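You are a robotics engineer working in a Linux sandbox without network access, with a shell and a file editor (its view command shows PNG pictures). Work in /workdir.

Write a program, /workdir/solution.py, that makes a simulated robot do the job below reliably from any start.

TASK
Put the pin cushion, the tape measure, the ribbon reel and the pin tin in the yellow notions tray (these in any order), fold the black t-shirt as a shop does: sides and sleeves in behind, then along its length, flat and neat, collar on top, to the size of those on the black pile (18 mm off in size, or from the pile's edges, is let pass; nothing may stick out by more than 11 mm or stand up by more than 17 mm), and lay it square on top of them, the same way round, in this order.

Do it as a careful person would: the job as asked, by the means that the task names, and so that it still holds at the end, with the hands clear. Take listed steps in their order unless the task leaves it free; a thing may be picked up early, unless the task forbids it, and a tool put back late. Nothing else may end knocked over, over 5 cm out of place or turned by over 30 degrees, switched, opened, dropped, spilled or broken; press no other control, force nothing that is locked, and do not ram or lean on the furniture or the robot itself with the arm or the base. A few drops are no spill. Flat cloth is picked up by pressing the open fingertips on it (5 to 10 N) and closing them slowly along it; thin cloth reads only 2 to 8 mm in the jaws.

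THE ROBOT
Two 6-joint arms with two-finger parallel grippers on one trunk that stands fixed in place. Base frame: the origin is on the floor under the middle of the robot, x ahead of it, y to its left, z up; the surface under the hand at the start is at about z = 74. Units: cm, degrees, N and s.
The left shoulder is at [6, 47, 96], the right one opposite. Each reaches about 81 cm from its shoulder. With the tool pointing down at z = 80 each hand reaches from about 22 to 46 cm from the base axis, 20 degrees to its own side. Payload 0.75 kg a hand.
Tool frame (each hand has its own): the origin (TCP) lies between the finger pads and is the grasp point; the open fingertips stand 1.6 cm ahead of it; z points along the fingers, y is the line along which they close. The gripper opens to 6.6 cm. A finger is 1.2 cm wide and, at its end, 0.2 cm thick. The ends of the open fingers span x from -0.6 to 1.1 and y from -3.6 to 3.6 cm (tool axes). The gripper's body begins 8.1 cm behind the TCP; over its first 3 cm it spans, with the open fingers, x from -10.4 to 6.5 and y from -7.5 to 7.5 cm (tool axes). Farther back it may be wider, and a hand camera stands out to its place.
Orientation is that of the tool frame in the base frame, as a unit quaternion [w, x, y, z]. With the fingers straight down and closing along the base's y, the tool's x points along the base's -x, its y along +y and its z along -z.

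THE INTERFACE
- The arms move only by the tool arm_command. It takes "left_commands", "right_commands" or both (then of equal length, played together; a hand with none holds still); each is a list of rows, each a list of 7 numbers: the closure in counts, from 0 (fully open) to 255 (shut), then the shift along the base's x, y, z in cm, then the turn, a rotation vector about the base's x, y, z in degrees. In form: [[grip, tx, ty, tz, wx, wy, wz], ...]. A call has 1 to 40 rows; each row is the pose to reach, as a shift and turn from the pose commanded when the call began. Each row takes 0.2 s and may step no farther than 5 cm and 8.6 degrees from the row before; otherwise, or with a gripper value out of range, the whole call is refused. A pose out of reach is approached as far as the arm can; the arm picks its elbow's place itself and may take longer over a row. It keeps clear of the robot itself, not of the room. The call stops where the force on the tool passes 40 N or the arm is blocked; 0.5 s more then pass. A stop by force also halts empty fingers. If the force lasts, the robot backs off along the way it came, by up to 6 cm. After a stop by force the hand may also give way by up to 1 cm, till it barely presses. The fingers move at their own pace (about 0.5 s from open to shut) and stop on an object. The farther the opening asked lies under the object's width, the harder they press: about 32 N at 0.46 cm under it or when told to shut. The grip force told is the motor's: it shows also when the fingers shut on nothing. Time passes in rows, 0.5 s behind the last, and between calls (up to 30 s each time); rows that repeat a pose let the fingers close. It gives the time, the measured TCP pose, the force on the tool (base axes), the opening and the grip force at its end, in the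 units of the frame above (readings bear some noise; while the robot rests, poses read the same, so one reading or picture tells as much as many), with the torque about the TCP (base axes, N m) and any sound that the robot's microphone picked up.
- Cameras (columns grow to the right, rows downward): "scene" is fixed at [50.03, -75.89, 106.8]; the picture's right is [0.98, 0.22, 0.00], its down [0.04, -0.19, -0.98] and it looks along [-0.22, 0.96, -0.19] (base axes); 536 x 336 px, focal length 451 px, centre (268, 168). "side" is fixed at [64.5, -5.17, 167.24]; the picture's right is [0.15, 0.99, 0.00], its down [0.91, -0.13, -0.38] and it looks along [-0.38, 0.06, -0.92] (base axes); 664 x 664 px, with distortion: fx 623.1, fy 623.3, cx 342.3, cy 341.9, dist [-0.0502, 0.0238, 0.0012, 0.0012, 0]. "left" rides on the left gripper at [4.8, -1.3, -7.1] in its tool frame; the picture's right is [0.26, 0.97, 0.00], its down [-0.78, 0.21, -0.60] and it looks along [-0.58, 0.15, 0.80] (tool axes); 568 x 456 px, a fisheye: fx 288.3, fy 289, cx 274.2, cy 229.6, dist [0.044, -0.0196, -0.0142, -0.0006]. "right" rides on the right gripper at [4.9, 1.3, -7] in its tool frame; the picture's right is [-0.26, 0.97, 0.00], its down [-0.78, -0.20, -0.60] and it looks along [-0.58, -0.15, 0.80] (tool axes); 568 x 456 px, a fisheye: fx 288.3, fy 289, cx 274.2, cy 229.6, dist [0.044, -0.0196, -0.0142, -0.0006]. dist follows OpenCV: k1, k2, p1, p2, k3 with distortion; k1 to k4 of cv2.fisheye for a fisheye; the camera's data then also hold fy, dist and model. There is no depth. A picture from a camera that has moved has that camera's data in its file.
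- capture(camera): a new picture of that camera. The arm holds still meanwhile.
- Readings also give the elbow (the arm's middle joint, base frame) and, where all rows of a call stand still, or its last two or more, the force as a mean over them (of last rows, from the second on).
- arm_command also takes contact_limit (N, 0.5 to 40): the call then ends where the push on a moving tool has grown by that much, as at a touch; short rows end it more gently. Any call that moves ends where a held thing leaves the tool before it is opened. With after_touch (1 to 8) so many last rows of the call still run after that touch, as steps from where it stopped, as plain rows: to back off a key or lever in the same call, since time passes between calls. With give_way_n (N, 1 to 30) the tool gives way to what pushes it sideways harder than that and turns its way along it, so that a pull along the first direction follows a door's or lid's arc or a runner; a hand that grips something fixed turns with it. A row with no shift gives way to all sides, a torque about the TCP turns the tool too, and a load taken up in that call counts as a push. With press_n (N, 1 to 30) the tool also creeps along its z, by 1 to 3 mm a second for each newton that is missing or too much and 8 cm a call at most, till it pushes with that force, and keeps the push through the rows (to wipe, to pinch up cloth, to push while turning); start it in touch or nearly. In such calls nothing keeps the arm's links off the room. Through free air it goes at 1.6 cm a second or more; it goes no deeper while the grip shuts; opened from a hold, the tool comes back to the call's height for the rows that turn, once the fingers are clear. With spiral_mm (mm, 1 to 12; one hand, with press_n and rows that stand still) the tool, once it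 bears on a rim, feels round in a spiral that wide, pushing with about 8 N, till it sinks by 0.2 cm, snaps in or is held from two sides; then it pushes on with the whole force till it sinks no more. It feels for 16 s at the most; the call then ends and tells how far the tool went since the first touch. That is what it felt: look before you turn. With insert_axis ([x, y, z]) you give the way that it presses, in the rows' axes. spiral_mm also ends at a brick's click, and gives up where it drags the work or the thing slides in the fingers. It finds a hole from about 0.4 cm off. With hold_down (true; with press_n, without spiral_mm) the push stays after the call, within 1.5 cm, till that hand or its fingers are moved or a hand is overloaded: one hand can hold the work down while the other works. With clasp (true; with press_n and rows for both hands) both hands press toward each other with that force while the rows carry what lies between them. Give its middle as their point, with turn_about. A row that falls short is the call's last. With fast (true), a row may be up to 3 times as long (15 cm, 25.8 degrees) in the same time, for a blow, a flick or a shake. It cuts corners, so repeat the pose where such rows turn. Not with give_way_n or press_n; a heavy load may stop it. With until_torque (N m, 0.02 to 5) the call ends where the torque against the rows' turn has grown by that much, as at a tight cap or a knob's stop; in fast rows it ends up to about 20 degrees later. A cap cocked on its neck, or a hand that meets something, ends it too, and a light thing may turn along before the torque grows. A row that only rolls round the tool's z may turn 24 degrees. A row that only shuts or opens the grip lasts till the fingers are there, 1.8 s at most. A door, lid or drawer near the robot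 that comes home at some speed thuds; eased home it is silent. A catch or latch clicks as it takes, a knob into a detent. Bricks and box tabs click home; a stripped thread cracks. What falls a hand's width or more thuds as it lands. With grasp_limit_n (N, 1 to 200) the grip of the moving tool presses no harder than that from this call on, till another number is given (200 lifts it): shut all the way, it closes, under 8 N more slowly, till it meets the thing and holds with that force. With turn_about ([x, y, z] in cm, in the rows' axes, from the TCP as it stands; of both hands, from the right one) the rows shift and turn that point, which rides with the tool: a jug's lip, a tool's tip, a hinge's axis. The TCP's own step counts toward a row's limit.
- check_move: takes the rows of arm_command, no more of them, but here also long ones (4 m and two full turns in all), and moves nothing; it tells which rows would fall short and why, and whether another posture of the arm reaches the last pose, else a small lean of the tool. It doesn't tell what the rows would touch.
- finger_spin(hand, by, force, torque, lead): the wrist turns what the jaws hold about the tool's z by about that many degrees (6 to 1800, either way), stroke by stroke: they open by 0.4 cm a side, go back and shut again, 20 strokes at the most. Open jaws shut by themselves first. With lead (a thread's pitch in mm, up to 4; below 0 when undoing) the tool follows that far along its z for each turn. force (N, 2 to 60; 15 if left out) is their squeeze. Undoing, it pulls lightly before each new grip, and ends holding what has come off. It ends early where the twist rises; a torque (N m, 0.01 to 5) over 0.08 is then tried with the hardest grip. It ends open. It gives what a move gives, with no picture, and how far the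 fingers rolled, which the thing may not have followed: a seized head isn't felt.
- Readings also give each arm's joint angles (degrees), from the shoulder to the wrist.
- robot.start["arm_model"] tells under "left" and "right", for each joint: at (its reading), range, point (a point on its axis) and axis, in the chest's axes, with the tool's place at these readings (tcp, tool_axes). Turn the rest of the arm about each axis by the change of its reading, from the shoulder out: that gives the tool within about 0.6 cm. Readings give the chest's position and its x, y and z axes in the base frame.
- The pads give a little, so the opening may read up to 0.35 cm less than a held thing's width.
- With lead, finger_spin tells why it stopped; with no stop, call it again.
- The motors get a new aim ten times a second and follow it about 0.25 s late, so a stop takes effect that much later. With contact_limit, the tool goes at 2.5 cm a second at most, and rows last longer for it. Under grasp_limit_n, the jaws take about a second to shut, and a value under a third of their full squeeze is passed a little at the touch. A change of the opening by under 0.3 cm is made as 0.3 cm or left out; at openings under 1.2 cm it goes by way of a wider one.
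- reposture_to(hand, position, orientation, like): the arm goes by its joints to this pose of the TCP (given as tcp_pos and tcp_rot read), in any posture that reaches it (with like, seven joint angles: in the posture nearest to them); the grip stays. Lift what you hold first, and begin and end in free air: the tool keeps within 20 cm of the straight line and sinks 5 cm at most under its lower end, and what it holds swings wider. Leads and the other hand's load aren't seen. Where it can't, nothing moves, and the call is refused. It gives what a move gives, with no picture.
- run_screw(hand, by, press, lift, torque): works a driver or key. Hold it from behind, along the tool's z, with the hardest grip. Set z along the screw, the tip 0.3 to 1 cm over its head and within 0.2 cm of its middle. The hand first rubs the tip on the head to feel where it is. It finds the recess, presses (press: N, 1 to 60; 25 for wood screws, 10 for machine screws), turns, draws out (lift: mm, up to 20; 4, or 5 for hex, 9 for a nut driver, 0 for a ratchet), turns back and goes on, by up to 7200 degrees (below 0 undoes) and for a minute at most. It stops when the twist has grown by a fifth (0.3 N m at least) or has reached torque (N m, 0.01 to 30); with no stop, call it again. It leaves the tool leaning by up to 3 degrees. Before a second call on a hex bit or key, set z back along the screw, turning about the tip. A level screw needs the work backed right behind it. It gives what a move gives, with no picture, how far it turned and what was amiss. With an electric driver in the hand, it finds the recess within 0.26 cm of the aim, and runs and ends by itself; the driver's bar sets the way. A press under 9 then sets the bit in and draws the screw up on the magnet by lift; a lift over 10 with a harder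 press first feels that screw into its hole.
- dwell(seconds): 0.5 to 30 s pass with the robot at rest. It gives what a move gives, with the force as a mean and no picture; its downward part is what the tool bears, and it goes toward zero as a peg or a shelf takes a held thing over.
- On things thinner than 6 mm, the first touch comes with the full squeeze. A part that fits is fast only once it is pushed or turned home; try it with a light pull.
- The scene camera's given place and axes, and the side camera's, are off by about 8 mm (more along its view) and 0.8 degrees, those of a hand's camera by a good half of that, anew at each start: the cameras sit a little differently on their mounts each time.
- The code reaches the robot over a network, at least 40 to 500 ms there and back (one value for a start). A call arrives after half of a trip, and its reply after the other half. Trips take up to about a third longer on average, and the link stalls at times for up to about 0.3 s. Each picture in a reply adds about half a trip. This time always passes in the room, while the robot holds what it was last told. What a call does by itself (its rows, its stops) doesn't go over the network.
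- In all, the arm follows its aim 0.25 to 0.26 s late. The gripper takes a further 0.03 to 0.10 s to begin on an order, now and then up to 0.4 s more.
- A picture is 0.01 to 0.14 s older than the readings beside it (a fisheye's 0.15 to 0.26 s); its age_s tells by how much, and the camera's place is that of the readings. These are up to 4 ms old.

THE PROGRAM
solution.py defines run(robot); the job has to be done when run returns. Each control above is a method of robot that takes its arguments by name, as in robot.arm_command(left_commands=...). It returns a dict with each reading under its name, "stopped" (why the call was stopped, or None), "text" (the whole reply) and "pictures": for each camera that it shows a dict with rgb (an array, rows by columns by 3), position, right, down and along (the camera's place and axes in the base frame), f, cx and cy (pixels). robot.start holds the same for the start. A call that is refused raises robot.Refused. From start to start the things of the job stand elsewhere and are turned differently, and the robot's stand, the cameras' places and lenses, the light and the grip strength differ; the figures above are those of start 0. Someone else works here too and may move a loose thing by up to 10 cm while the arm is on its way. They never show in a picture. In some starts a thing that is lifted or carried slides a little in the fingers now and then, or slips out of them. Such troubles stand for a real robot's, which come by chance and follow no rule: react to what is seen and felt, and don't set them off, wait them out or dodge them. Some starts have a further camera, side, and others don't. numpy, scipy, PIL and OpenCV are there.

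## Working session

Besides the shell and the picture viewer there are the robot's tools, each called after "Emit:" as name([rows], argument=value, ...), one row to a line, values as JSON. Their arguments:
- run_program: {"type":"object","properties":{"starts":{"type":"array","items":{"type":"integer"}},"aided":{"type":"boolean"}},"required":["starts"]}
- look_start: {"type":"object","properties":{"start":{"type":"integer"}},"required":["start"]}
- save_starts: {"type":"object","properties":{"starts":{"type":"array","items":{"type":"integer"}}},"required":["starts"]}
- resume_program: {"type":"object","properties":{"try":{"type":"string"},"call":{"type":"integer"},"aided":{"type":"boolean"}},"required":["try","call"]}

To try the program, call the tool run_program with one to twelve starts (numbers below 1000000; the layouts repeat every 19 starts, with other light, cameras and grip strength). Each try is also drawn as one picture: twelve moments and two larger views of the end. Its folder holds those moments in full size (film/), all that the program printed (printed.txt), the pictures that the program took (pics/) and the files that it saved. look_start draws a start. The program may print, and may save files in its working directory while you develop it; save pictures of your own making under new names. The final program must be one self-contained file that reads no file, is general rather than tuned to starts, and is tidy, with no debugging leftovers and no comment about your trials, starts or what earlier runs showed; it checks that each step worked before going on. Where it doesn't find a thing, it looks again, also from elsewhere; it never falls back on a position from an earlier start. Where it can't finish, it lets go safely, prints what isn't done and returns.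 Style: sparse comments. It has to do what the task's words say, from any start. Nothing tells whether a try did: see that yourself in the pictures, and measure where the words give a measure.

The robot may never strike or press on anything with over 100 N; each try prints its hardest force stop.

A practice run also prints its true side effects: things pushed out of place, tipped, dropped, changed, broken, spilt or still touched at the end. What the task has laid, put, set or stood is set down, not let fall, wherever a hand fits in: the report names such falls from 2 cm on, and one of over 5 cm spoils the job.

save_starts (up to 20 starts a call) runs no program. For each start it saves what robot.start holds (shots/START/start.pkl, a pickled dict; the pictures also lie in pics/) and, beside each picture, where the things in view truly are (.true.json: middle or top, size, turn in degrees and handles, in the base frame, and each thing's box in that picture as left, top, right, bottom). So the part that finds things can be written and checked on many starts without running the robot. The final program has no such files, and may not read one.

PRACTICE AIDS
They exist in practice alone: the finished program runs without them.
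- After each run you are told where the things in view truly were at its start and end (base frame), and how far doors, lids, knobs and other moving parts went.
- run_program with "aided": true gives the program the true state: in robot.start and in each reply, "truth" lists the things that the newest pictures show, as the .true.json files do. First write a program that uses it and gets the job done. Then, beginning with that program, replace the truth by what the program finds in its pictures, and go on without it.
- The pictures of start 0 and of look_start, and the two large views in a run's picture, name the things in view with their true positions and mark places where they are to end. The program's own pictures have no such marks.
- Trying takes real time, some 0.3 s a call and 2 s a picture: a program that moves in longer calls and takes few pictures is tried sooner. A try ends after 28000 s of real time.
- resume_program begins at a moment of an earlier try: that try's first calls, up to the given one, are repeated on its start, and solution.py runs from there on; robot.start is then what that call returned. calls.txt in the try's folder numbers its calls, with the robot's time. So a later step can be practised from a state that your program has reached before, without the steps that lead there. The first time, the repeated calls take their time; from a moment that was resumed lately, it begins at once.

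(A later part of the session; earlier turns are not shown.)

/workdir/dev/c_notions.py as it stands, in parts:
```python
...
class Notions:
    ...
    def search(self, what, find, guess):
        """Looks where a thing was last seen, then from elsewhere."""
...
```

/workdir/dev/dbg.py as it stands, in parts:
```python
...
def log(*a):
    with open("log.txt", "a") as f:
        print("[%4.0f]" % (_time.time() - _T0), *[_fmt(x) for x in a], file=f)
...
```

```bash
cd /workdir; cat dev/dbg.py dev/exp24.py dev/resume.py dev/build.sh; cat tmp/mock.py; cat tmp/h.py tmp/q.py tmp/v.py tmp/t2.py tmp/ld.py
```

```text
import time as _time, pickle as _pickle
_T0 = _time.time()
_N = [0]
_DATA = []
_TRUTH = {}
_LAST = []
def _fmt(x):
    if isinstance(x, (np.ndarray, float, np.floating)): return np.round(x, 2).tolist()
    if isinstance(x, (tuple, list)): return [_fmt(v) for v in x]
    if isinstance(x, dict): return {k: _fmt(v) for k, v in x.items()}
    return x
def log(*a):
    with open("log.txt", "a") as f:
        print("[%4.0f]" % (_time.time() - _T0), *[_fmt(x) for x in a], file=f)
def _keep(name, *what):
    with open(name, "ab") as f:
        _pickle.dump(what, f)
_play0 = Arms.play
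_STATE = {}
def _snapshot():
    out = {}
    for k, o in _STATE.items():
        out[k] = (type(o).__name__, {a: v for a, v in vars(o).items() if a not in ("robot", "arms", "eyes", "clear", "check", "mask", "print", "pictures", "notions", "pile")})
        d = out[k][1]
        if "reply" in d: d["reply"] = {a: v for a, v in d["reply"].items() if a not in ("pictures", "truth", "text", "arm_model")}
        if "chart" in d: c = d["chart"]; d["chart"] = (c.x[0, 0], c.x[-1, 0] + c.cell / 2, c.y[0, 0], c.y[0, -1] + c.cell / 2, c.cell)
    _keep("state.pkl", _N[0], out)
def restore(robot, **classes):
    import base64
    n, state, (e, cl) = _pickle.loads(base64.b64decode(_RESUME))
    _N[0] = n
    _keep("calib.pkl", e, cl)
    for k, (cls, d) in state.items():
        o = _STATE[k] = object.__new__(classes.get(k) or globals()[cls])
        vars(o).update(d)
        if "chart" in d: o.chart = Chart(*d["chart"])
    for k, o in _STATE.items():
        if k != "arms": o.arms = _STATE["arms"]
        if k not in ("arms", "eyes"): o.eyes = _STATE["eyes"]
    if "pile" in _STATE: _STATE["cloth"].pile = _STATE["pile"]
    _STATE["arms"].robot = robot
    vars(_STATE["arms"]).setdefault("unsure", set(HANDS))
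    _STATE["eyes"].clear = {h: cv2.imdecode(np.frombuffer(c, np.uint8), 0) for h, c in cl.items()}
    return _STATE
def begin(robot, cls):
    arms = _STATE["arms"] = Arms(robot)
    eyes = _STATE["eyes"] = Eyes(arms)
    pictures = eyes.calibrate()
    near, left_end = table_edges(pictures)
    notions = _STATE["notions"] = Notions(arms, eyes, pictures, near, left_end)
    cloth = _STATE["cloth"] = cls(arms, eyes, pictures, near, left_end)
    _STATE["pile"] = cloth.pile
    log("table", near, left_end, "pile", cloth.pile.pose)
    arms.go("right", (30, -40, 108), tool(0))
    notions.clear_away()
    arms.go("left", (32, 34, 104), tool(0))
    log("NOTIONS DONE")
    return _STATE
def _play1(self, rows, options):
    before = dict(self.sent)
    ok = _play0(self, rows, options)
    _N[0] += 1
    for h in rows[-1]:
        p, r = self.aim[h]
        log("#%d t=%.1f" % (_N[0], self.reply["time_s"]), h[0], len(rows), "to", np.round(p, 1), "tilt %d" % np.degrees(np.arccos(min(1, -r.as_matrix()[2, 2]))), "err", np.round(self.tip(h) - p, 1),
            "F", np.round(self.reply[h + "_force"]).astype(int), "w", self.width(h), options or "", self.reply["stopped"] or "", "" if ok else "NOTOK")
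    if not ok or "out of reach" in self.reply["text"] or "sound" in self.reply["text"]:
        log("TEXT", [l for l in self.reply["text"].split("\n") if not l.startswith(("left_", "right_", "chest", "time_s", "left j", "right j"))])
    _keep("moves.pkl", _N[0], before, rows, {k: v for k, v in self.reply.items() if k not in ("pictures", "truth")}, dict(self.sent), dict(self.grip))
    _snapshot()
    return ok
Arms.play = _play1
def _shot1(self, hand):
    reply = self.arms.robot.capture(camera=hand)
    _LAST[:] = reply.get("truth", [])
    _N[0] += 1
    for t in reply.get("truth", []):
        _TRUTH[t["name"]] = t
    t = [x for x in reply.get("truth", []) if x["name"] == "black t-shirt"]
    log("#%d pic" % _N[0], hand, t and {k: t[0].get(k) for k in ("own_corners", "neck", "lies_open", "top_z")} or "")
    _keep("shots.pkl", _N[0], hand, {k: v for k, v in reply["pictures"][hand].items() if k != "rgb"}, self.arms.reading(hand), reply.get("truth"))
    return Picture(reply["pictures"][hand], hand, *self.arms.reading(hand))
Eyes.shot = _shot1
_fit0 = fit_errors
def fit_errors(pictures, clear):
    e, n = _fit0(pictures, clear)
    log("calib", n, e)
    _keep("calib.pkl", e, {h: cv2.imencode(".png", c)[1].tobytes() for h, c in clear.items()})
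    return e, n
def side_shot(arms, cam="side"):
    reply = arms.robot.capture(camera=cam)
    _N[0] += 1
    for t in reply.get("truth", []):
        _TRUTH[t["name"]] = t
    t = [x for x in reply.get("truth", []) if x["name"] == "black t-shirt"]
    log("#%d pic" % _N[0], cam, t and {k: t[0].get(k) for k in ("own_corners", "neck", "lies_open", "top_z")} or "")
_measure0, _push0 = Pile.measure, Pile.push
def _measure1(self):
    p = _measure0(self)
    log("PILE", self.pose, self.size, np.r_[getattr(self, 'last', (0, 0))], [t["centre"][:2] + [t["yaw"] + 90] for t in sorted(_LAST, key=lambda t: t.get("centre", [0] * 3)[2]) if "folded" in t["name"]])
    return p
def _push1(self, *a):
    log("PUSH", a[1:], "expect", pushed(self.pose, self.size, *a[1:])[0])
    _push0(self, *a)
Pile.measure, Pile.push = _measure1, _push1


def run(robot):
    S = begin(robot, Folder)
    c, arms = S["cloth"], S["arms"]
    for k in range(10):
        try:
            log("STEP", k)
            frame = c.advance()
            if frame:
                log("FLAT")
                print("flat", k)
                frame = c.fold_sleeves(frame)
                c.fold_sides(frame)
                c.fold_lengthwise()
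                c.bundle()
                side_shot(arms)
                side_shot(arms, "scene")
                break
        except Slip as e:
            log("SLIP", e)
    else:
        c.survey(); side_shot(arms)
"""usage: resume.py RUNDIR CALL exp.py -> builds solution.py with the state after that call"""
import sys,pickle,base64,subprocess
def recs(f):
    out=[]
    with open(f,'rb') as fh:
        while True:
            try: out.append(pickle.load(fh))
            except EOFError: return out
d,n=sys.argv[1],int(sys.argv[2])
st=[s for s in recs(d+'/state.pkl') if s[0]<=n][-1][1]
open('/workdir/dev/_resume.py','w').write('\n_RESUME = %r\n'%base64.b64encode(pickle.dumps((n,st,recs(d+'/calib.pkl')[-1]))))
subprocess.run(['/workdir/dev/build.sh','_resume.py']+sys.argv[3:],check=True)
#!/bin/sh
cd /workdir/dev
cat a_motion.py b_vision.py c_notions.py $(ls d_*.py e_*.py 2>/dev/null) dbg.py "$@" > ../solution.py
python -m py_compile ../solution.py
"""ideal arms + scripted silhouettes: smoke test of solution.py's cloth code"""
import os,sys,pickle,tempfile
exec(open('/workdir/solution.py').read())
os.chdir(tempfile.mkdtemp())
_keep=lambda *a:0; _snapshot=lambda:0
LOG=[]
def log(*a): LOG.append(' '.join(str(_fmt(x)) for x in a))
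side_shot=lambda *a:0
class Bot:
    def __init__(s):
        s.start=pickle.load(open('/workdir/shots/0/start.pkl','rb')); s.r=dict(s.start); s.cmd={}; s.t=0
        for h in HANDS:
            w,x,y,z=s.r[h+'_tcp_rot']; s.cmd[h]=(np.array(s.r[h+'_tcp_pos'],float),Rot.from_quat([x,y,z,w]))
    def arm_command(s,**k):
        r=dict(s.r,stopped=None,text='')
        for h in HANDS:
            rows=k.get(h+'_commands')
            if rows:
                rows=np.array(rows); assert len(rows)<=40 and 0<=rows[:,0].min() and rows[:,0].max()<=255
                P=np.vstack([[0,0,0],rows[:,1:4]]); R=Rot.from_rotvec(np.vstack([[0,0,0],rows[:,4:]]),degrees=True); m=3 if k.get('fast') else 1
                assert np.linalg.norm(np.diff(P,axis=0),axis=1).max()<=5*m and np.degrees((R[1:]*R[:-1].inv()).magnitude()).max()<=8.6*m
                p,q=s.cmd[h]; worst=max((Posture(h,p+P[i]+(R[i]*q).apply([0,0,TIP]),R[i]*q).lack(0),i) for i in range(1,len(P)))
                if worst[0]>0.3: print('  LACK',h,round(worst[0],1),np.round(p+P[worst[1]],0))
                s.cmd[h]=p,q=p+P[-1],R[-1]*q
                tip,rot=Posture(h,p+q.apply([0,0,TIP]),q).changed(Posture(h,p+q.apply([0,0,TIP]),q).sag()); x,y,z,w=rot.as_quat()
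                r[h+'_tcp_pos'],r[h+'_tcp_rot'],r[h+'_gripper_width']=tip-rot.apply([0,0,TIP]),[w,x,y,z],max(JAWS*(1-rows[-1,0]/255),0.3); n=len(rows)
        s.t+=0.2*n+0.8; r['time_s']=s.t; s.r=r; return r
def rect(x0,x1,y0,y1): return np.array([[x0,y0],[x1,y0],[x1,y1],[x0,y1]],float)
def shirt(top,y=0): return np.vstack([SHAPE,SHAPE[::-1]*[1,-1]])+[top,y]
def make(near,script):
    bot=Bot(); arms=Arms(bot); eyes=Eyes(arms); eyes.picture=lambda h:None
    c=object.__new__(Folder); c.arms,c.eyes,c.near,c.takes,c.regrasped=arms,eyes,near,0,False
    c.chart=Chart(near+.3,near+58,-55,48,.3); c.pile=Pile(arms,eyes,near,(50,-60,10))
    def sil(pictures):
        poly=script.pop(0); c.pictures=pictures
        c.mask=cv2.fillPoly(np.zeros(c.chart.x.shape,np.uint8),[np.round((np.array(poly)-c.chart.origin)[:,::-1]/.3).astype(np.int32)],1)>0; c.print=c.mask&False
        return True
    c.silhouette=sil; c.collar_end=lambda line,top:(line,top)
    return bot,c
if __name__=='__main__':
  for near in (18.75,29,34):
    heap=rect(46,66,-30,-10); T=max(64.5,near+35); G=max(near+2.5,28)+48.5; x0=max(near+3.5,28)
    cone=[[T,5],[T-3,10.5],[T-20,10.5],[T-48,17],[T-48,-17],[T-20,-10.5],[T-3,-10.5],[T,-5]]
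    script=[heap,heap,[[near+12,-3],[near+20,-20],[near+3,-30]],[[near+12,-7],[near+20,20],[near+3,30]],
      [[x0,27],[x0+20,14],[x0+31,13],[x0+25,-12],[x0,-27]],[[28,24],[33,17],[65,17],[65,-17],[33,-17],[28,-24]],[[28,24],[33,17],[58,17],[58,-17],[33,-17],[28,-24]],
      shirt(69,3),shirt(T),shirt(T),cone,np.array(cone)+[G-T,0],rect(G-48,G,-10.5,10.5),rect(38,62,-10.5,10.5)]
    bot,c=make(near,script); print('near',near)
    for k in range(9):
        frame=c.advance()
        if frame: break
    frame=c.fold_sleeves(frame); c.fold_sides(frame); c.fold_lengthwise(); c.bundle()
    print(k,len(script),round(bot.t))
"""h.py run[:call|:all|:a-b]... : merged hand-camera top views of surveys (left+right picture pairs)"""
exec(open('tmp/ld.py').read())
ims=[]
box=[float(v) for v in os.environ.get('B','17 77 -32 32').split()]
ch=Chart(*box,(box[1]-box[0])/float(os.environ.get('H',420)))
for a in sys.argv[1:]:
    d,_,n=a.partition(':'); P=pics('runs/'+d)
    pairs=[k for k in sorted(P) if k>30 and P[k].hand=='right' and k-1 in P and P[k-1].hand=='left' and P[k].place[2]>TABLE+30]
    if n=='all': pairs=pairs[1:]
    elif '-' in n: pairs=[k for k in pairs if int(n.split('-')[0])<=k<=int(n.split('-')[1])]
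    else: pairs=[k for k in pairs if k<=int(n or 9999)][-1:]
    for k1 in pairs:
        ks=[k1-1,k1]
        views=[P[k].top(ch,TABLE+.3) for k in ks]
        w=[s*1.0/(1+np.linalg.norm(ch.xy-P[k].place[:2],axis=-1))**6*(1+1e4*~dark(c)) for k,(c,s) in zip(ks,views)]
        c=np.where((w[0]>w[1])[...,None],views[0][0],views[1][0])
        im=show(c*1.6,views[0][1]|views[-1][1],.8)
        if ch.x.shape[0]>280: grid(im,ch)
        t=P[k1].truth.get('black t-shirt')
        if t and 'own_corners' in t:
            for i,q in enumerate(t['own_corners']+[t['neck']]): cv2.putText(im,'0123N'[i],tuple((px(ch,q)+[-4,4]).tolist()),0,.42,(0,160,0) if i in (0,3) else (255,0,200),1)
        cv2.putText(im,'%s:%d'%(d[9:],k1),(20,22),0,.45,(255,0,0)); ims.append(im)
cv2.imwrite('tmp/a.png',tile(ims,int(os.environ.get('C',3))))
"""q.py run... : one line per step"""
import sys,re,ast,glob
for d in [x for a in sys.argv[1:] for x in sorted(glob.glob('runs/'+a+'*'))]:
    L=open(d+'/log.txt').read().split('\n'); out=[]; cur=None
    near=[l for l in L if '] table' in l]
    for l in L:
        l=l[7:].strip()
        if l.startswith('STEP'): cur=[]; out.append(cur)
        if cur is None: continue
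        if l.startswith('SPAN'): cur.append('%d'%float(l.split()[1]))
        elif l.startswith('SLIP'): cur.append('SLIP')
        elif l.startswith('FLAT'): cur.append('FLAT')
        elif 'NOTOK' in l: cur.append('!'+l.split()[0])
        elif l.startswith('flat?'):
            m=re.findall(r'-?\d+\.\d+',l); cur.append('f%.1f/p%d'%(float(m[4]),float(m[6])))
        elif l.startswith('hem?'):
            m=re.findall(r'-?\d+\.\d+',l); cur.append('h%.0f/%.2f/%.1f'%tuple(map(float,m[-3:])) if abs(float(m[-3])-17)<3.5 and float(m[-1])<.4 else '')
        elif l.startswith('diagonal?'):
            m=re.findall(r'-?\d+\.\d+',l); cur.append('d%.0f,%.0f'%tuple(map(float,m[-2:])))
    print(d[5:],near and near[0].split()[3 if near[0][1]==' ' else 2],L[-2][:6],' | '.join(' '.join(x for x in c if x) for c in out))
"""v.py N run... : last N side orthos (N<0: first) of each run"""
exec(open('tmp/ld.py').read())
import cam
rows=[]
n=int(sys.argv[1]); cols=int(os.environ.get('C',4))
for d in sys.argv[2:]:
    fs=[f for f in sorted(glob.glob('runs/'+d+'/pics/*.png')) if '/000' not in f and ('side' in f or 'scene' in f)]
    fs=fs[-n:] if n>0 else fs[:-n]
    for f in fs:
        if 'side' in f: rows.append(gam(cam.ortho(cam.load(f),74,16,80,-46,46,.27),.55))
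        else: rows.append(gam(cv2.resize(cv2.imread(f)[:,30:512],(341,238)),.55))
rows=[cv2.resize(r,(341,238)) for r in rows]
cv2.imwrite('tmp/a.png',tile(rows,cols))
exec(open('tmp/ld.py').read())
log=lambda *a: print(*[_fmt(x) for x in a])
for d,ks in (('017_start12',(108,109)),('009_start1',(96,97)),('009_start4',(98,99)),('009_start12',(91,92))):
    P=pics('runs/'+d)
    st=recs('runs/'+d+'/state.pkl')[-1][1]['cloth'][1]
    c=object.__new__(Folder); c.near=st['near']; c.chart=Chart(*st['chart']); c.without_pile=lambda p,ch: ch.y>-32
    c.silhouette([P[k] for k in ks]); print(d)
    t=time.time(); print(bool(c.fit_shape()),bool(c.hem(1)),bool(c.sleeves()),time.time()-t)
import sys,glob,pickle,time,os
exec(open('solution.py').read())
log=print; _keep=lambda *a:0
sys.path.insert(0,'dev')
from cam import tile,gam
def recs(f):
    out=[]
    with open(f,'rb') as fh:
        while True:
            try: out.append(pickle.load(fh))
            except EOFError: return out
def pics(d):
    """{call: Picture} of a run, calibrated; .truth attached"""
    e,cl=recs(d+'/calib.pkl')[-1]; cl={h:cv2.imdecode(np.frombuffer(c,np.uint8),0) for h,c in cl.items()}
    fs=[f for f in sorted(glob.glob(d+'/pics/*.png')) if '/000' not in f and ('left' in f or 'right' in f)]
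    out={}; R=recs(d+'/shots.pkl')
    for f,(n,h,data,reading,truth) in zip(fs[len(fs)-len(R):],R):
        data['rgb']=cv2.imread(f)[:,:,::-1]; p=Picture(data,h,*reading).prepare(e[h],cl[h]); p.truth={t['name']:t for t in truth or []}; p.file=f; out[n]=p
    return out
def show(colour,seen=None,g=.6):
    im=(np.clip(colour*.8,0,1)**g*255).astype(np.uint8)
    if seen is not None: im[~seen]=(40,0,60)
    return np.ascontiguousarray(im[::-1,::-1,::-1])
def px(ch,p):
    i=(np.asarray(p)[...,:2]-ch.origin)/ch.cell
    return np.round(np.stack([ch.x.shape[1]-1-i[...,1],ch.x.shape[0]-1-i[...,0]],-1)).astype(int)
def grid(im,ch,step=10):
    for x in range(-100,100,step):
        for y in range(-100,100,step): cv2.drawMarker(im,tuple(px(ch,(x,y)).tolist()),(0,0,255),cv2.MARKER_CROSS,3)
        cv2.putText(im,str(x),(0,int(px(ch,(x,0))[1])),0,.35,(0,0,255)); cv2.putText(im,str(x),(int(px(ch,(0,x))[0])-6,9),0,.35,(0,0,255))
    return im
```

```bash
cd /workdir; python tmp/q.py 033 034; B="17 80 -38 38" H=190 C=8 python tmp/h.py $(for d in runs/034_*; do echo ${d#runs/}:all; done); python -c "
import cv2; print(cv2.imread('tmp/a.png').shape)"
```

```text
033_start0 [] [  64] 
033_start1 [] [  58] 
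033_start15 [] [  55] 
033_start16 [] [  62] 
033_start4 [] [  58] 
033_start5 [] [  62] 
033_start6 [] [  50] 
033_start8 [] [  60] 
034_start0 18.5 [1593] f14.1/p0 d15,-7 | 40 48 | f10.7/p0 h17/1.00/0.0 | f12.4/p0 h17/1.00/0.0 SLIP | f12.5/p0 h17/1.00/0.0 SLIP | f12.4/p0 h17/1.00/0.0 | f0.6/p0 FLAT f3.0/p0 !#167 !#170 SLIP | !#171 !#171 SLIP | !#172 !#172 SLIP | !#173 !#173 SLIP !#174 !#174
034_start1 23.0 [2246] f13.8/p0 d12,3 | 40 48 | f11.7/p0 d22,4 | f13.2/p0 h20/1.00/0.4 | 40 50 | f13.6/p0 d24,4 | f11.4/p0 | 48 | f13.9/p0 d34,10 | f10.8/p0 h16/1.00/0.0
034_start15 29.5 [2115] f11.6/p0 d14,-8 | 40 47 | f13.6/p0 d25,-4 | f3.9/p0 | 39 51 | f13.5/p0 d25,-4 | f4.8/p0 | 49 | f12.5/p0 d22,3 | 48
034_start16 34.0 [2287] f13.3/p0 d12,4 | 38 46 50 | f11.9/p0 h17/1.00/0.0 | f12.9/p0 h17/1.00/0.0 | f13.0/p0 d37,6 | 47 | f13.0/p0 d29,3 | 45 48 | f14.0/p0 h19/0.99/0.2 d30,0 | 46 50
034_start4 29.0 [1526] f12.9/p0 d13,-9 | 40 49 | f13.5/p0 d34,-10 | f4.7/p0 h16/1.00/0.0 | f0.5/p0 FLAT f0.5/p0
034_start5 28.75 [2045] f12.9/p0 d17,-9 | 43 48 | f13.6/p20 d34,-9 !#117 !#117 | f4.5/p0 h17/1.00/0.0 SLIP | f4.6/p0 h17/1.00/0.0 | f0.6/p44 | 38 52 | f13.2/p0 d27,-6 | f4.2/p0 h17/1.00/0.0 | f5.0/p0 h17/1.00/0.0
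034_start6 24.0 [2015] f13.4/p0 d15,-8 | !#92 38 47 | f13.3/p0 h16/0.96/0.3 d25,-5 !#107 !#107 | f11.9/p0 | 39 50 | f13.2/p0 d25,-7 !#138 !#138 !#139 !#139 | f8.6/p3 h17/1.00/0.0 | f5.9/p4 h17/1.00/0.0 SLIP | f5.9/p4 h16/1.00/0.0 | f0.7/p0 FLAT f0.6/p0
034_start8 29.0 [1559] f11.8/p0 d12,3 !#101 | 37 49 | f13.5/p0 d27,-14 !#122 !#122 | f4.5/p0 h17/1.00/0.0 | f0.8/p0 FLAT f0.6/p0
(1710, 1840, 3)
```

View /workdir/tmp/a.png

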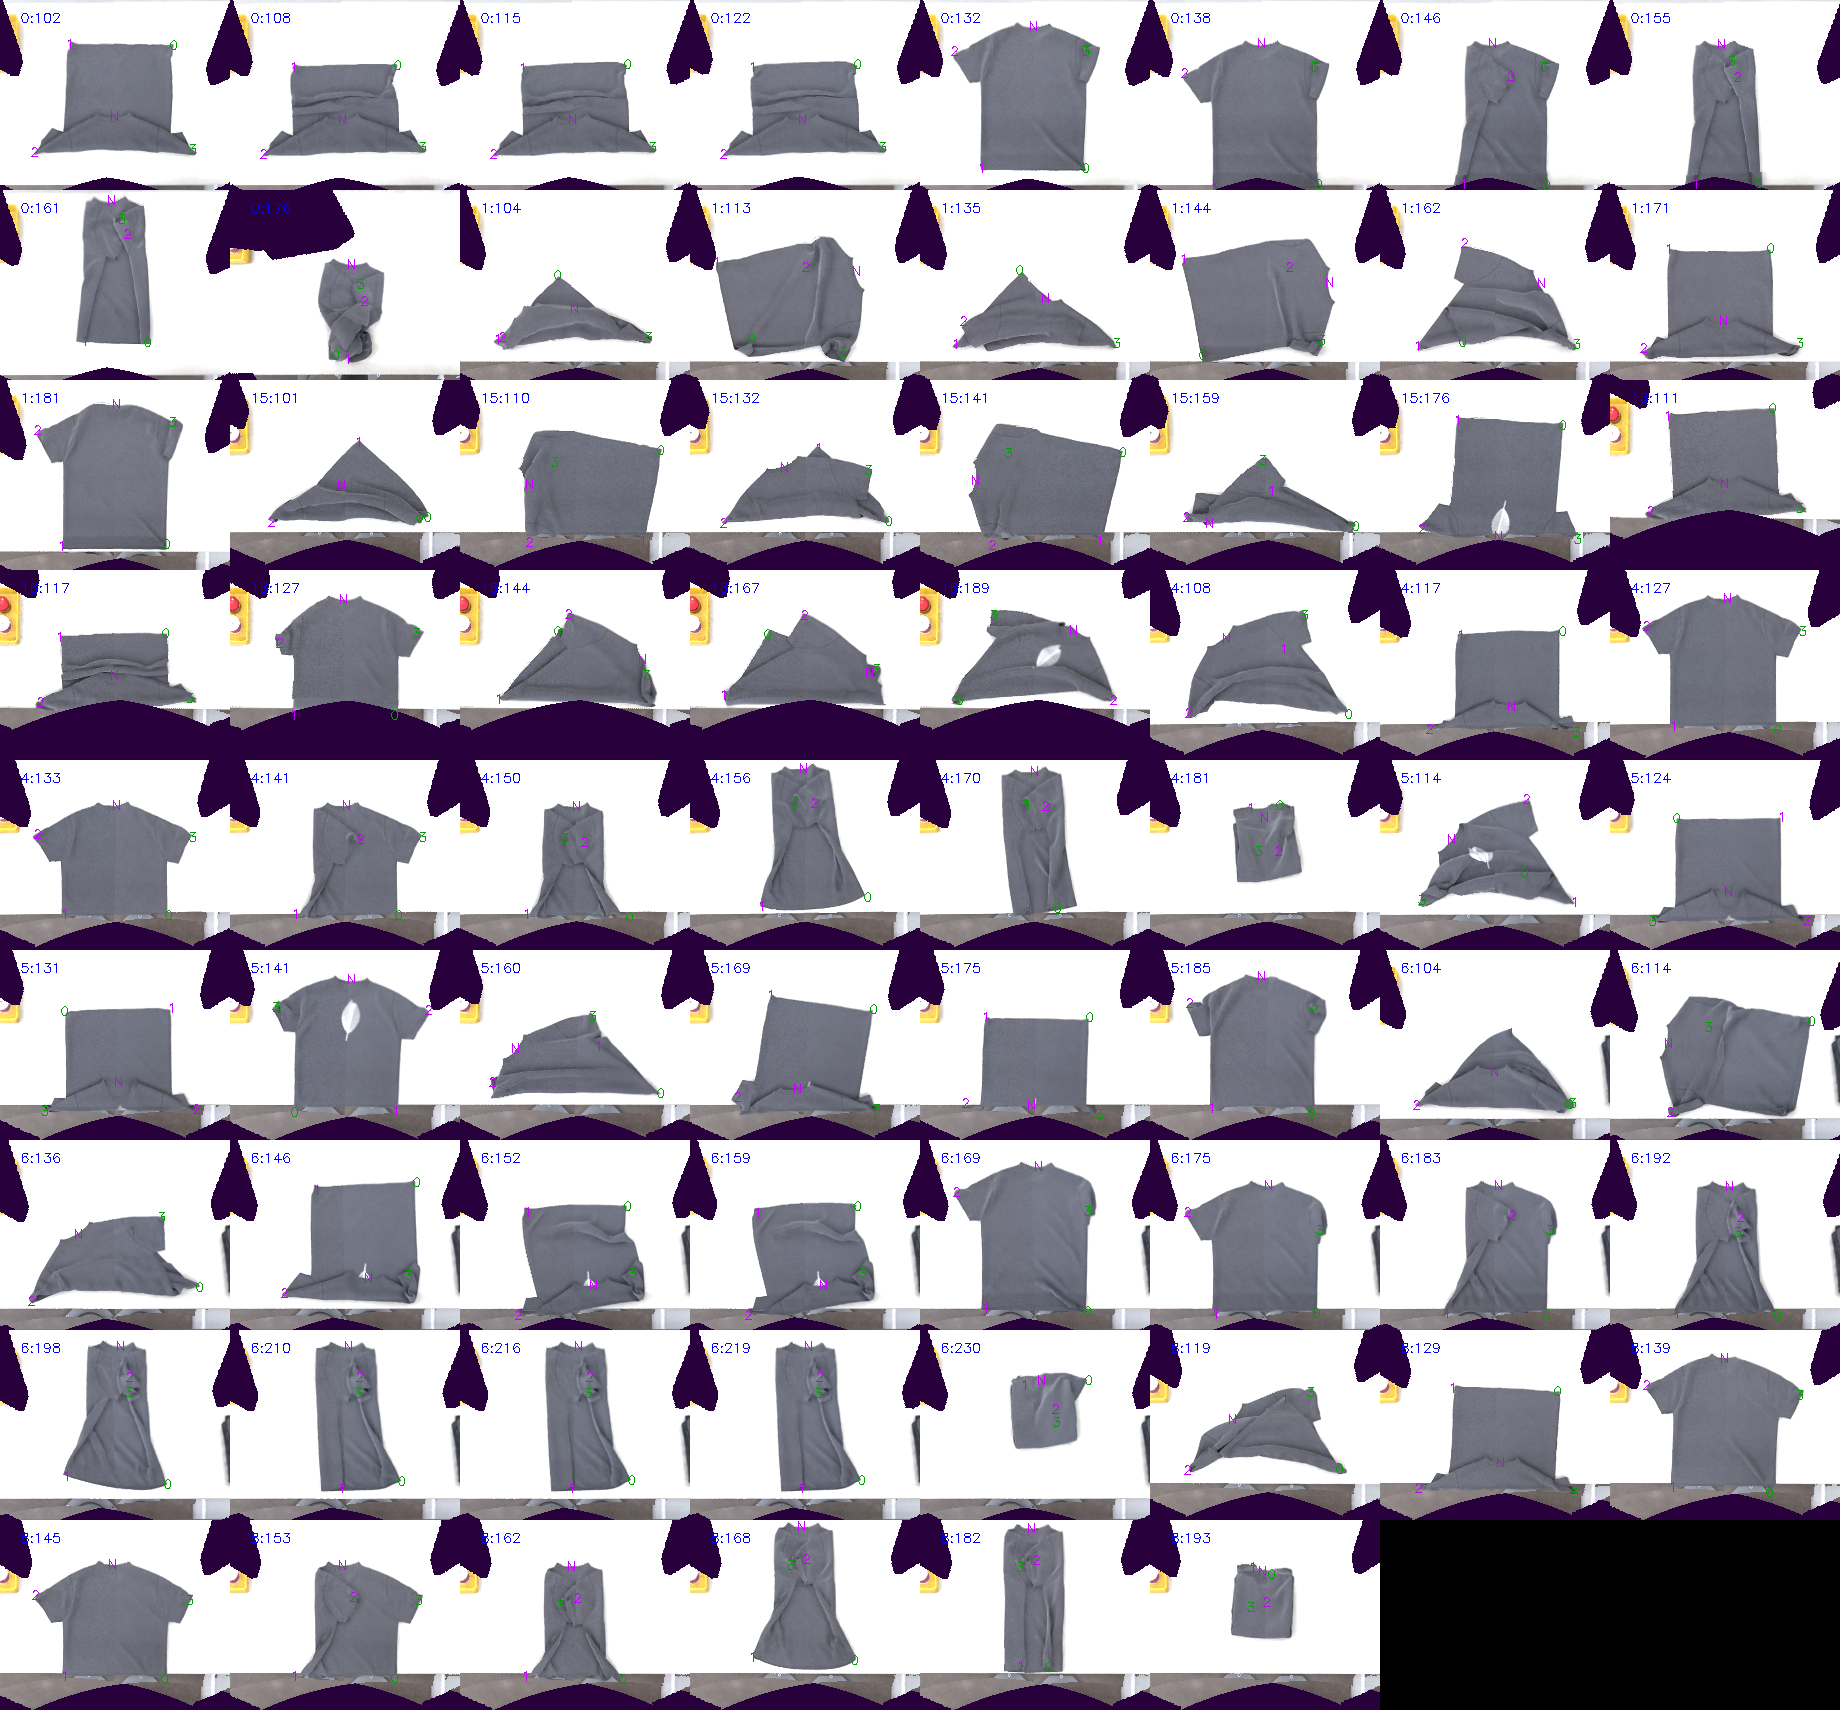

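```bash
cd /workdir; for s in 6 4 8; do echo == $s; sed -n '/FLAT/,$p' runs/034_start$s/log.txt | grep -E "pic side|SIDES|HEM|STRIP|COLLAR|BUNDLE" | cut -c1-260; done; B="40 72 -28 28" H=300 C=3 python tmp/h.py 034_start6:175-198 034_start5:185 034_start16:127 034_start1:181 034_start0:138 034_start0:155
```

```text
== 6
[1718] #184 pic side {'own_corners': [[22.1, -17.0, 67.3], [22.2, 16.1, 72.9], [54.8, -5.7, 76.1], [49.9, -18.0, 74.1]], 'neck': [64.6, -0.9, 74.2], 'lies_open': 0.66, 'top_z': 77.0}
[1718] SIDES [[9.4, 9.4, 9.8, 9.8, 9.5, 9.6, 9.6, 9.4, 10.6], [15.5, 19.4, 20.5, 20.8, 20.5, 18.6, 17.7, 17.6, 17.6]] 0.74 0.29
[1782] #193 pic side {'own_corners': [[22.1, -17.5, 69.6], [22.2, 16.0, 72.7], [54.3, -5.1, 75.3], [49.2, -4.3, 77.0]], 'neck': [64.5, -1.3, 74.2], 'lies_open': 0.54, 'top_z': 77.5}
[1782] SIDES [[9.1, 9.1, 9.5, 9.5, 9.5, 9.6, 9.6, 9.4, 10.6], [10.7, 11.0, 11.0, 10.9, 10.9, 11.1, 11.4, 11.3, 11.6]] 0.14 -0.01
[1816] #199 pic side {'own_corners': [[28.5, -17.5, 74.2], [31.4, 16.0, 74.5], [64.2, -5.0, 75.3], [59.2, -4.4, 77.0]], 'neck': [74.4, -1.4, 74.2], 'lies_open': 0.61, 'top_z': 77.5}
[1816] HEM -0.7 -49.35 -1.6 -0.45 -0.75
[1923] STRIP [51.2, -1.23] 3.18 49.69 20.77 {'left': -24.56, 'right': -24.85} [[9.7, 10.0, 10.5, 10.4, 10.3, 10.5, 10.5, 10.7, 10.6, 10.5, 10.5, 10.4], [10.1, 10.2, 10.3, 10.1, 10.1, 10.5, 10.6, 11.0, 11.3, 13.2, 15.1, 14.9]]
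[1925] #220 pic side {'own_corners': [[30.0, -18.8, 74.2], [27.4, 1.1, 75.0], [64.1, -4.9, 75.3], [58.9, -4.4, 77.0]], 'neck': [74.2, -0.9, 74.2], 'lies_open': 0.57, 'top_z': 77.6}
[1977] COLLAR end 39.05 37.65 -11.4 9.2 [61.65, -1.75]
[2013] BUNDLE [53.12, -3.02] 3.96 24.8 21.58
[2015] #231 pic side {'own_corners': [[63.0, -17.7, 74.2], [61.3, 3.5, 74.8], [53.6, -6.9, 75.4], [49.1, -7.3, 76.5]], 'neck': [63.0, -2.0, 74.2], 'lies_open': 0.3, 'top_z': 78.0}
== 4
[1115] #142 pic side {'own_corners': [[28.2, -17.9, 62.0], [28.5, 16.4, 66.5], [53.4, -5.2, 76.3], [54.2, -25.7, 74.8]], 'neck': [64.6, -0.2, 74.2], 'lies_open': 0.61, 'top_z': 76.9}
[1115] SIDES [[10.2, 10.2, 10.2, 10.2, 10.2, 10.2, 9.9, 9.6, 10.8], [15.0, 22.2, 25.8, 24.6, 23.1, 21.9, 17.7, 17.7, 17.7]] 0.58 0.57
[1203] #151 pic side {'own_corners': [[27.6, -18.2, 66.1], [28.6, 15.9, 65.8], [52.6, -3.2, 76.0], [53.7, 3.3, 75.5]], 'neck': [64.3, -0.3, 74.2], 'lies_open': 0.47, 'top_z': 76.8}
[1203] SIDES [[9.9, 9.9, 10.2, 10.5, 10.5, 10.5, 10.5, 10.2, 11.1], [9.9, 9.9, 9.9, 9.9, 9.9, 10.2, 9.9, 9.9, 10.8]] 0.28 0.57
[1250] #157 pic side {'own_corners': [[34.3, -20.8, 74.2], [31.3, 14.4, 74.3], [65.5, -3.3, 76.0], [65.6, 3.3, 75.3]], 'neck': [77.0, 0.8, 74.2], 'lies_open': 0.63, 'top_z': 76.7}
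[1250] HEM 0.95 -49.95 -1.3 -2.25 -1.95
[1371] STRIP [53.0, -0.43] 5.04 48.25 20.56 {'left': -23.28, 'right': -23.4} [[9.8, 9.9, 10.2, 10.5, 10.6, 10.7, 10.4, 10.5, 10.5, 10.3, 10.0, 9.7], [10.4, 10.4, 10.6, 10.6, 10.2, 9.9, 9.8, 10.0, 10.3, 10.8, 11.1, 11.4]]
[1373] #171 pic side {'own_corners': [[30.6, -7.6, 75.0], [29.6, 2.0, 75.7], [64.3, -3.5, 76.0], [64.7, 3.1, 75.3]], 'neck': [76.0, 0.3, 74.2], 'lies_open': 0.54, 'top_z': 76.9}
[1460] COLLAR end 36.96 36.16 -9.6 10.6 [59.98, 0.69]
[1523] BUNDLE [52.38, -0.36] 6.33 25.45 20.85
[1525] #182 pic side {'own_corners': [[64.7, -5.0, 74.3], [63.9, 4.7, 74.2], [49.6, -4.5, 75.8], [49.6, 2.2, 75.1]], 'neck': [60.8, 0.3, 74.2], 'lies_open': 0.29, 'top_z': 78.9}
== 8
[1167] #154 pic side {'own_corners': [[27.2, -16.3, 63.3], [28.1, 16.6, 67.3], [54.1, -3.0, 76.3], [53.3, -24.5, 75.2]], 'neck': [64.8, 1.2, 74.2], 'lies_open': 0.61, 'top_z': 77.2}
[1167] SIDES [[10.0, 10.0, 10.0, 10.0, 10.0, 10.0, 10.0, 10.0, 10.0], [14.9, 20.3, 25.1, 25.1, 23.6, 22.1, 17.6, 17.3, 17.3]] 0.65 0.36
[1247] #163 pic side {'own_corners': [[26.9, -15.7, 66.5], [28.0, 16.3, 66.9], [53.7, -0.7, 75.6], [51.6, 4.8, 75.9]], 'neck': [64.5, 1.4, 74.2], 'lies_open': 0.46, 'top_z': 77.2}
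[1247] SIDES [[10.0, 10.3, 10.3, 10.3, 10.3, 10.3, 10.0, 10.0, 10.0], [9.2, 9.5, 9.5, 9.8, 9.8, 9.8, 10.1, 10.1, 10.4]] 0.05 0.06
[1294] #169 pic side {'own_corners': [[33.4, -16.3, 74.8], [34.4, 17.3, 74.6], [66.9, -0.6, 75.6], [64.7, 4.8, 75.9]], 'neck': [77.6, 1.3, 74.2], 'lies_open': 0.6, 'top_z': 77.2}
[1294] HEM 0.2 -49.65 -0.25 -1.05 -1.35
[1410] STRIP [53.75, 0.29] -0.05 49.21 19.7 {'left': -24.31, 'right': -24.29} [[9.7, 10.0, 10.3, 10.3, 10.0, 9.7, 9.7, 9.7, 10.0, 9.9, 9.6, 9.9], [9.5, 9.8, 10.1, 9.8, 10.1, 10.1, 10.1, 10.1, 9.8, 9.6, 9.9, 9.6]]
[1411] #183 pic side {'own_corners': [[31.0, -4.6, 75.5], [31.1, 4.7, 75.7], [66.3, -0.6, 75.6], [64.1, 4.8, 75.9]], 'neck': [77.1, 1.5, 74.2], 'lies_open': 0.52, 'top_z': 77.3}
[1503] COLLAR end 38.4 37.4 -9.8 9.8 [61.4, 0.28]
[1557] BUNDLE [52.68, 0.56] -3.44 24.57 20.11
[1558] #194 pic side {'own_corners': [[61.9, -2.2, 74.4], [64.0, 4.2, 74.1], [52.4, -0.6, 75.6], [50.8, 4.9, 75.7]], 'neck': [62.8, 1.1, 74.2], 'lies_open': 0.26, 'top_z': 78.1}
```

View /workdir/tmp/a.png

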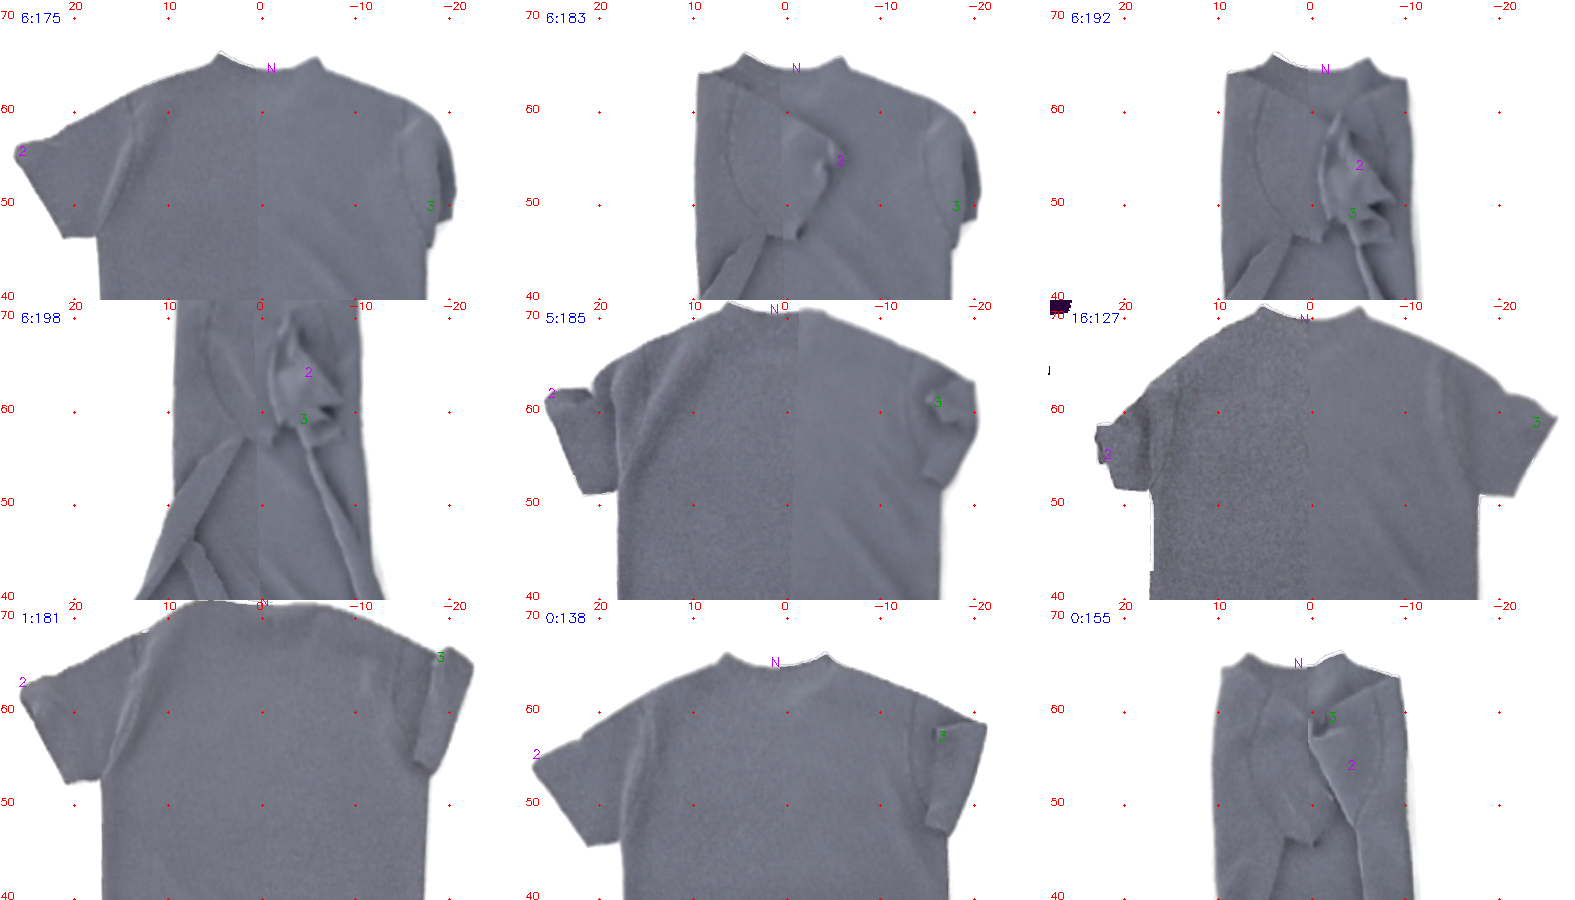

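```bash
cd /workdir; python - <<'E'
import re,glob
for d in sorted(glob.glob('runs/034*')):
    L=[l[7:].strip() for l in open(d+'/log.txt')]
    s=[i for i,l in enumerate(L) if l.startswith('STEP')][0]
    for i,l in enumerate(L):
        if i>s and 'grasp_limit_n' in l:
            m=re.match(r'#(\d+) t=\S+ (\w) (\d+) to (\[.*?\]) tilt (\d+) err (\[.*?\]) F (\[.*?\]) w (\S+)',l)
            n,h=int(m[1]),m[2]
            prev=[x for x in L[max(i-4,0):i] if x.startswith('#%d '%(n-1)) and ' %s '%h in x]
            p=re.search(r'err (\[.*?\]) F (\[.*?\]) w (\S+)',prev[0])
            if float(p[3])<4: print(d[14:],n,h,m[4],'t',m[5],'e',eval(p[1])[2],eval(m[6])[2],'F',eval(p[2])[2],eval(m[7])[2],'w',m[8], 'MISS' if float(m[8])<.05 else '')
E
```

```text
0 111 l [57.2, 16.0, 74.1] t 17 e 0.6 0.7 F 4 2 w 0.0 MISS
0 111 r [57.0, -16.5, 74.0] t 14 e 0.5 0.3 F 1 -1 w 0.17 
0 118 l [56.7, 16.0, 74.0] t 15 e 0.7 0.7 F 6 1 w 0.0 MISS
0 118 r [56.7, -16.5, 74.0] t 11 e 0.4 0.3 F 2 -1 w 0.17 
0 125 l [56.7, 16.0, 74.0] t 15 e 0.6 0.6 F 7 0 w 0.24 
0 125 r [56.7, -16.5, 74.0] t 11 e 0.3 0.3 F 0 -1 w 0.17 
0 140 l [54.1, 25.7, 73.8] t 0 e 0.5 0.6 F 6 6 w 0.21 
0 149 r [57.8, -19.9, 73.8] t 3 e 0.7 0.6 F 6 6 w 0.24 
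0 164 l [30.7, 11.7, 73.8] t 0 e 0.8 0.8 F 14 12 w 0.17 
0 169 r [30.2, -10.6, 73.8] t 0 e 0.7 0.7 F 10 10 w 0.53 
1 174 l [59.0, 17.5, 74.2] t 29 e 0.7 0.7 F 6 3 w 0.15 
1 174 r [58.8, -13.9, 74.2] t 23 e 0.3 0.3 F 4 0 w 0.15 
16 120 l [56.9, 16.6, 74.0] t 11 e 0.3 0.4 F 3 0 w 0.18 
16 120 r [57.1, -16.5, 74.0] t 15 e 0.3 0.3 F 4 0 w 0.25 
4 120 l [57.6, 11.2, 74.4] t 38 e 0.5 0.5 F 2 -1 w 0.32 
4 120 r [58.7, -20.1, 74.1] t 17 e 0.5 0.4 F 3 0 w 0.23 
4 135 l [54.3, 25.6, 73.8] t 0 e 0.4 0.4 F 3 2 w 0.23 
4 144 r [54.6, -24.0, 73.8] t 0 e 0.4 0.4 F 4 3 w 0.25 
4 159 l [32.4, 13.5, 73.8] t 0 e 0.5 0.5 F 6 6 w 0.28 
4 164 r [35.4, -18.4, 73.8] t 0 e 0.5 0.5 F 16 9 w 0.12 
4 173 l [30.4, 5.7, 74.2] t 24 e 0.5 0.6 F 8 6 w 0.39 
4 173 r [31.7, -10.4, 74.2] t 24 e 0.5 0.5 F 8 9 w 0.3 
5 127 l [59.1, 14.9, 74.2] t 23 e 0.3 0.1 F 2 0 w 0.0 MISS
5 127 r [59.4, -17.2, 74.1] t 17 e 0.4 0.5 F 3 0 w 0.39 
5 134 l [57.9, 15.1, 74.2] t 23 e 0.0 0.1 F 3 -1 w 0.18 
5 134 r [58.5, -17.7, 74.2] t 23 e 0.4 0.4 F 2 -1 w 0.24 
5 178 l [56.4, 15.1, 74.0] t 15 e 0.2 0.1 F 1 0 w 0.18 
5 178 r [55.5, -17.1, 73.9] t 6 e 0.4 0.4 F 3 0 w 0.18 
6 155 l [56.2, 15.7, 74.0] t 12 e 0.8 0.8 F 10 4 w 0.0 MISS
6 155 r [56.4, -16.5, 74.0] t 11 e 0.3 0.2 F 1 0 w 0.15 
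6 162 l [55.9, 15.6, 73.9] t 8 e 0.8 0.8 F 10 4 w 0.42 
6 162 r [57.3, -15.7, 74.1] t 20 e 0.2 0.2 F 4 -2 w 0.23 
6 177 l [55.3, 25.1, 73.8] t 0 e 0.6 0.6 F 11 12 w 0.46 
6 186 r [55.2, -18.9, 73.8] t 0 e 0.4 0.4 F 2 3 w 0.21 
6 201 l [32.6, 15.8, 73.8] t 0 e 0.6 0.6 F 21 19 w 0.25 
6 206 r [29.3, -16.0, 73.8] t 0 e 0.3 0.3 F 13 10 w 0.0 MISS
6 212 r [30.4, -17.2, 73.8] t 0 e 0.3 0.4 F 11 10 w 0.0 MISS
6 222 l [27.5, 5.7, 74.2] t 23 e 0.8 0.9 F 18 16 w 0.17 
6 222 r [28.1, -10.7, 74.2] t 23 e 0.3 0.4 F 11 7 w 0.23 
8 132 l [60.3, 11.7, 74.2] t 29 e 0.6 0.6 F 3 1 w 0.22 
8 132 r [57.9, -20.6, 73.9] t 6 e 0.5 0.4 F 0 0 w 0.24 
8 147 l [54.0, 25.0, 73.8] t 0 e 0.6 0.6 F 10 9 w 0.24 
8 156 r [54.1, -24.3, 73.8] t 0 e 0.5 0.5 F 4 4 w 0.43 
8 171 l [35.2, 15.8, 73.8] t 0 e 0.5 0.4 F 13 11 w 0.27 
8 176 r [34.4, -15.6, 73.8] t 0 e 0.5 0.5 F 6 6 w 0.22 
8 185 l [30.7, 8.0, 74.2] t 24 e 0.6 0.6 F 16 12 w 0.54 
8 185 r [30.7, -7.3, 74.2] t 24 e 0.7 0.6 F 7 6 w 0.19 
```

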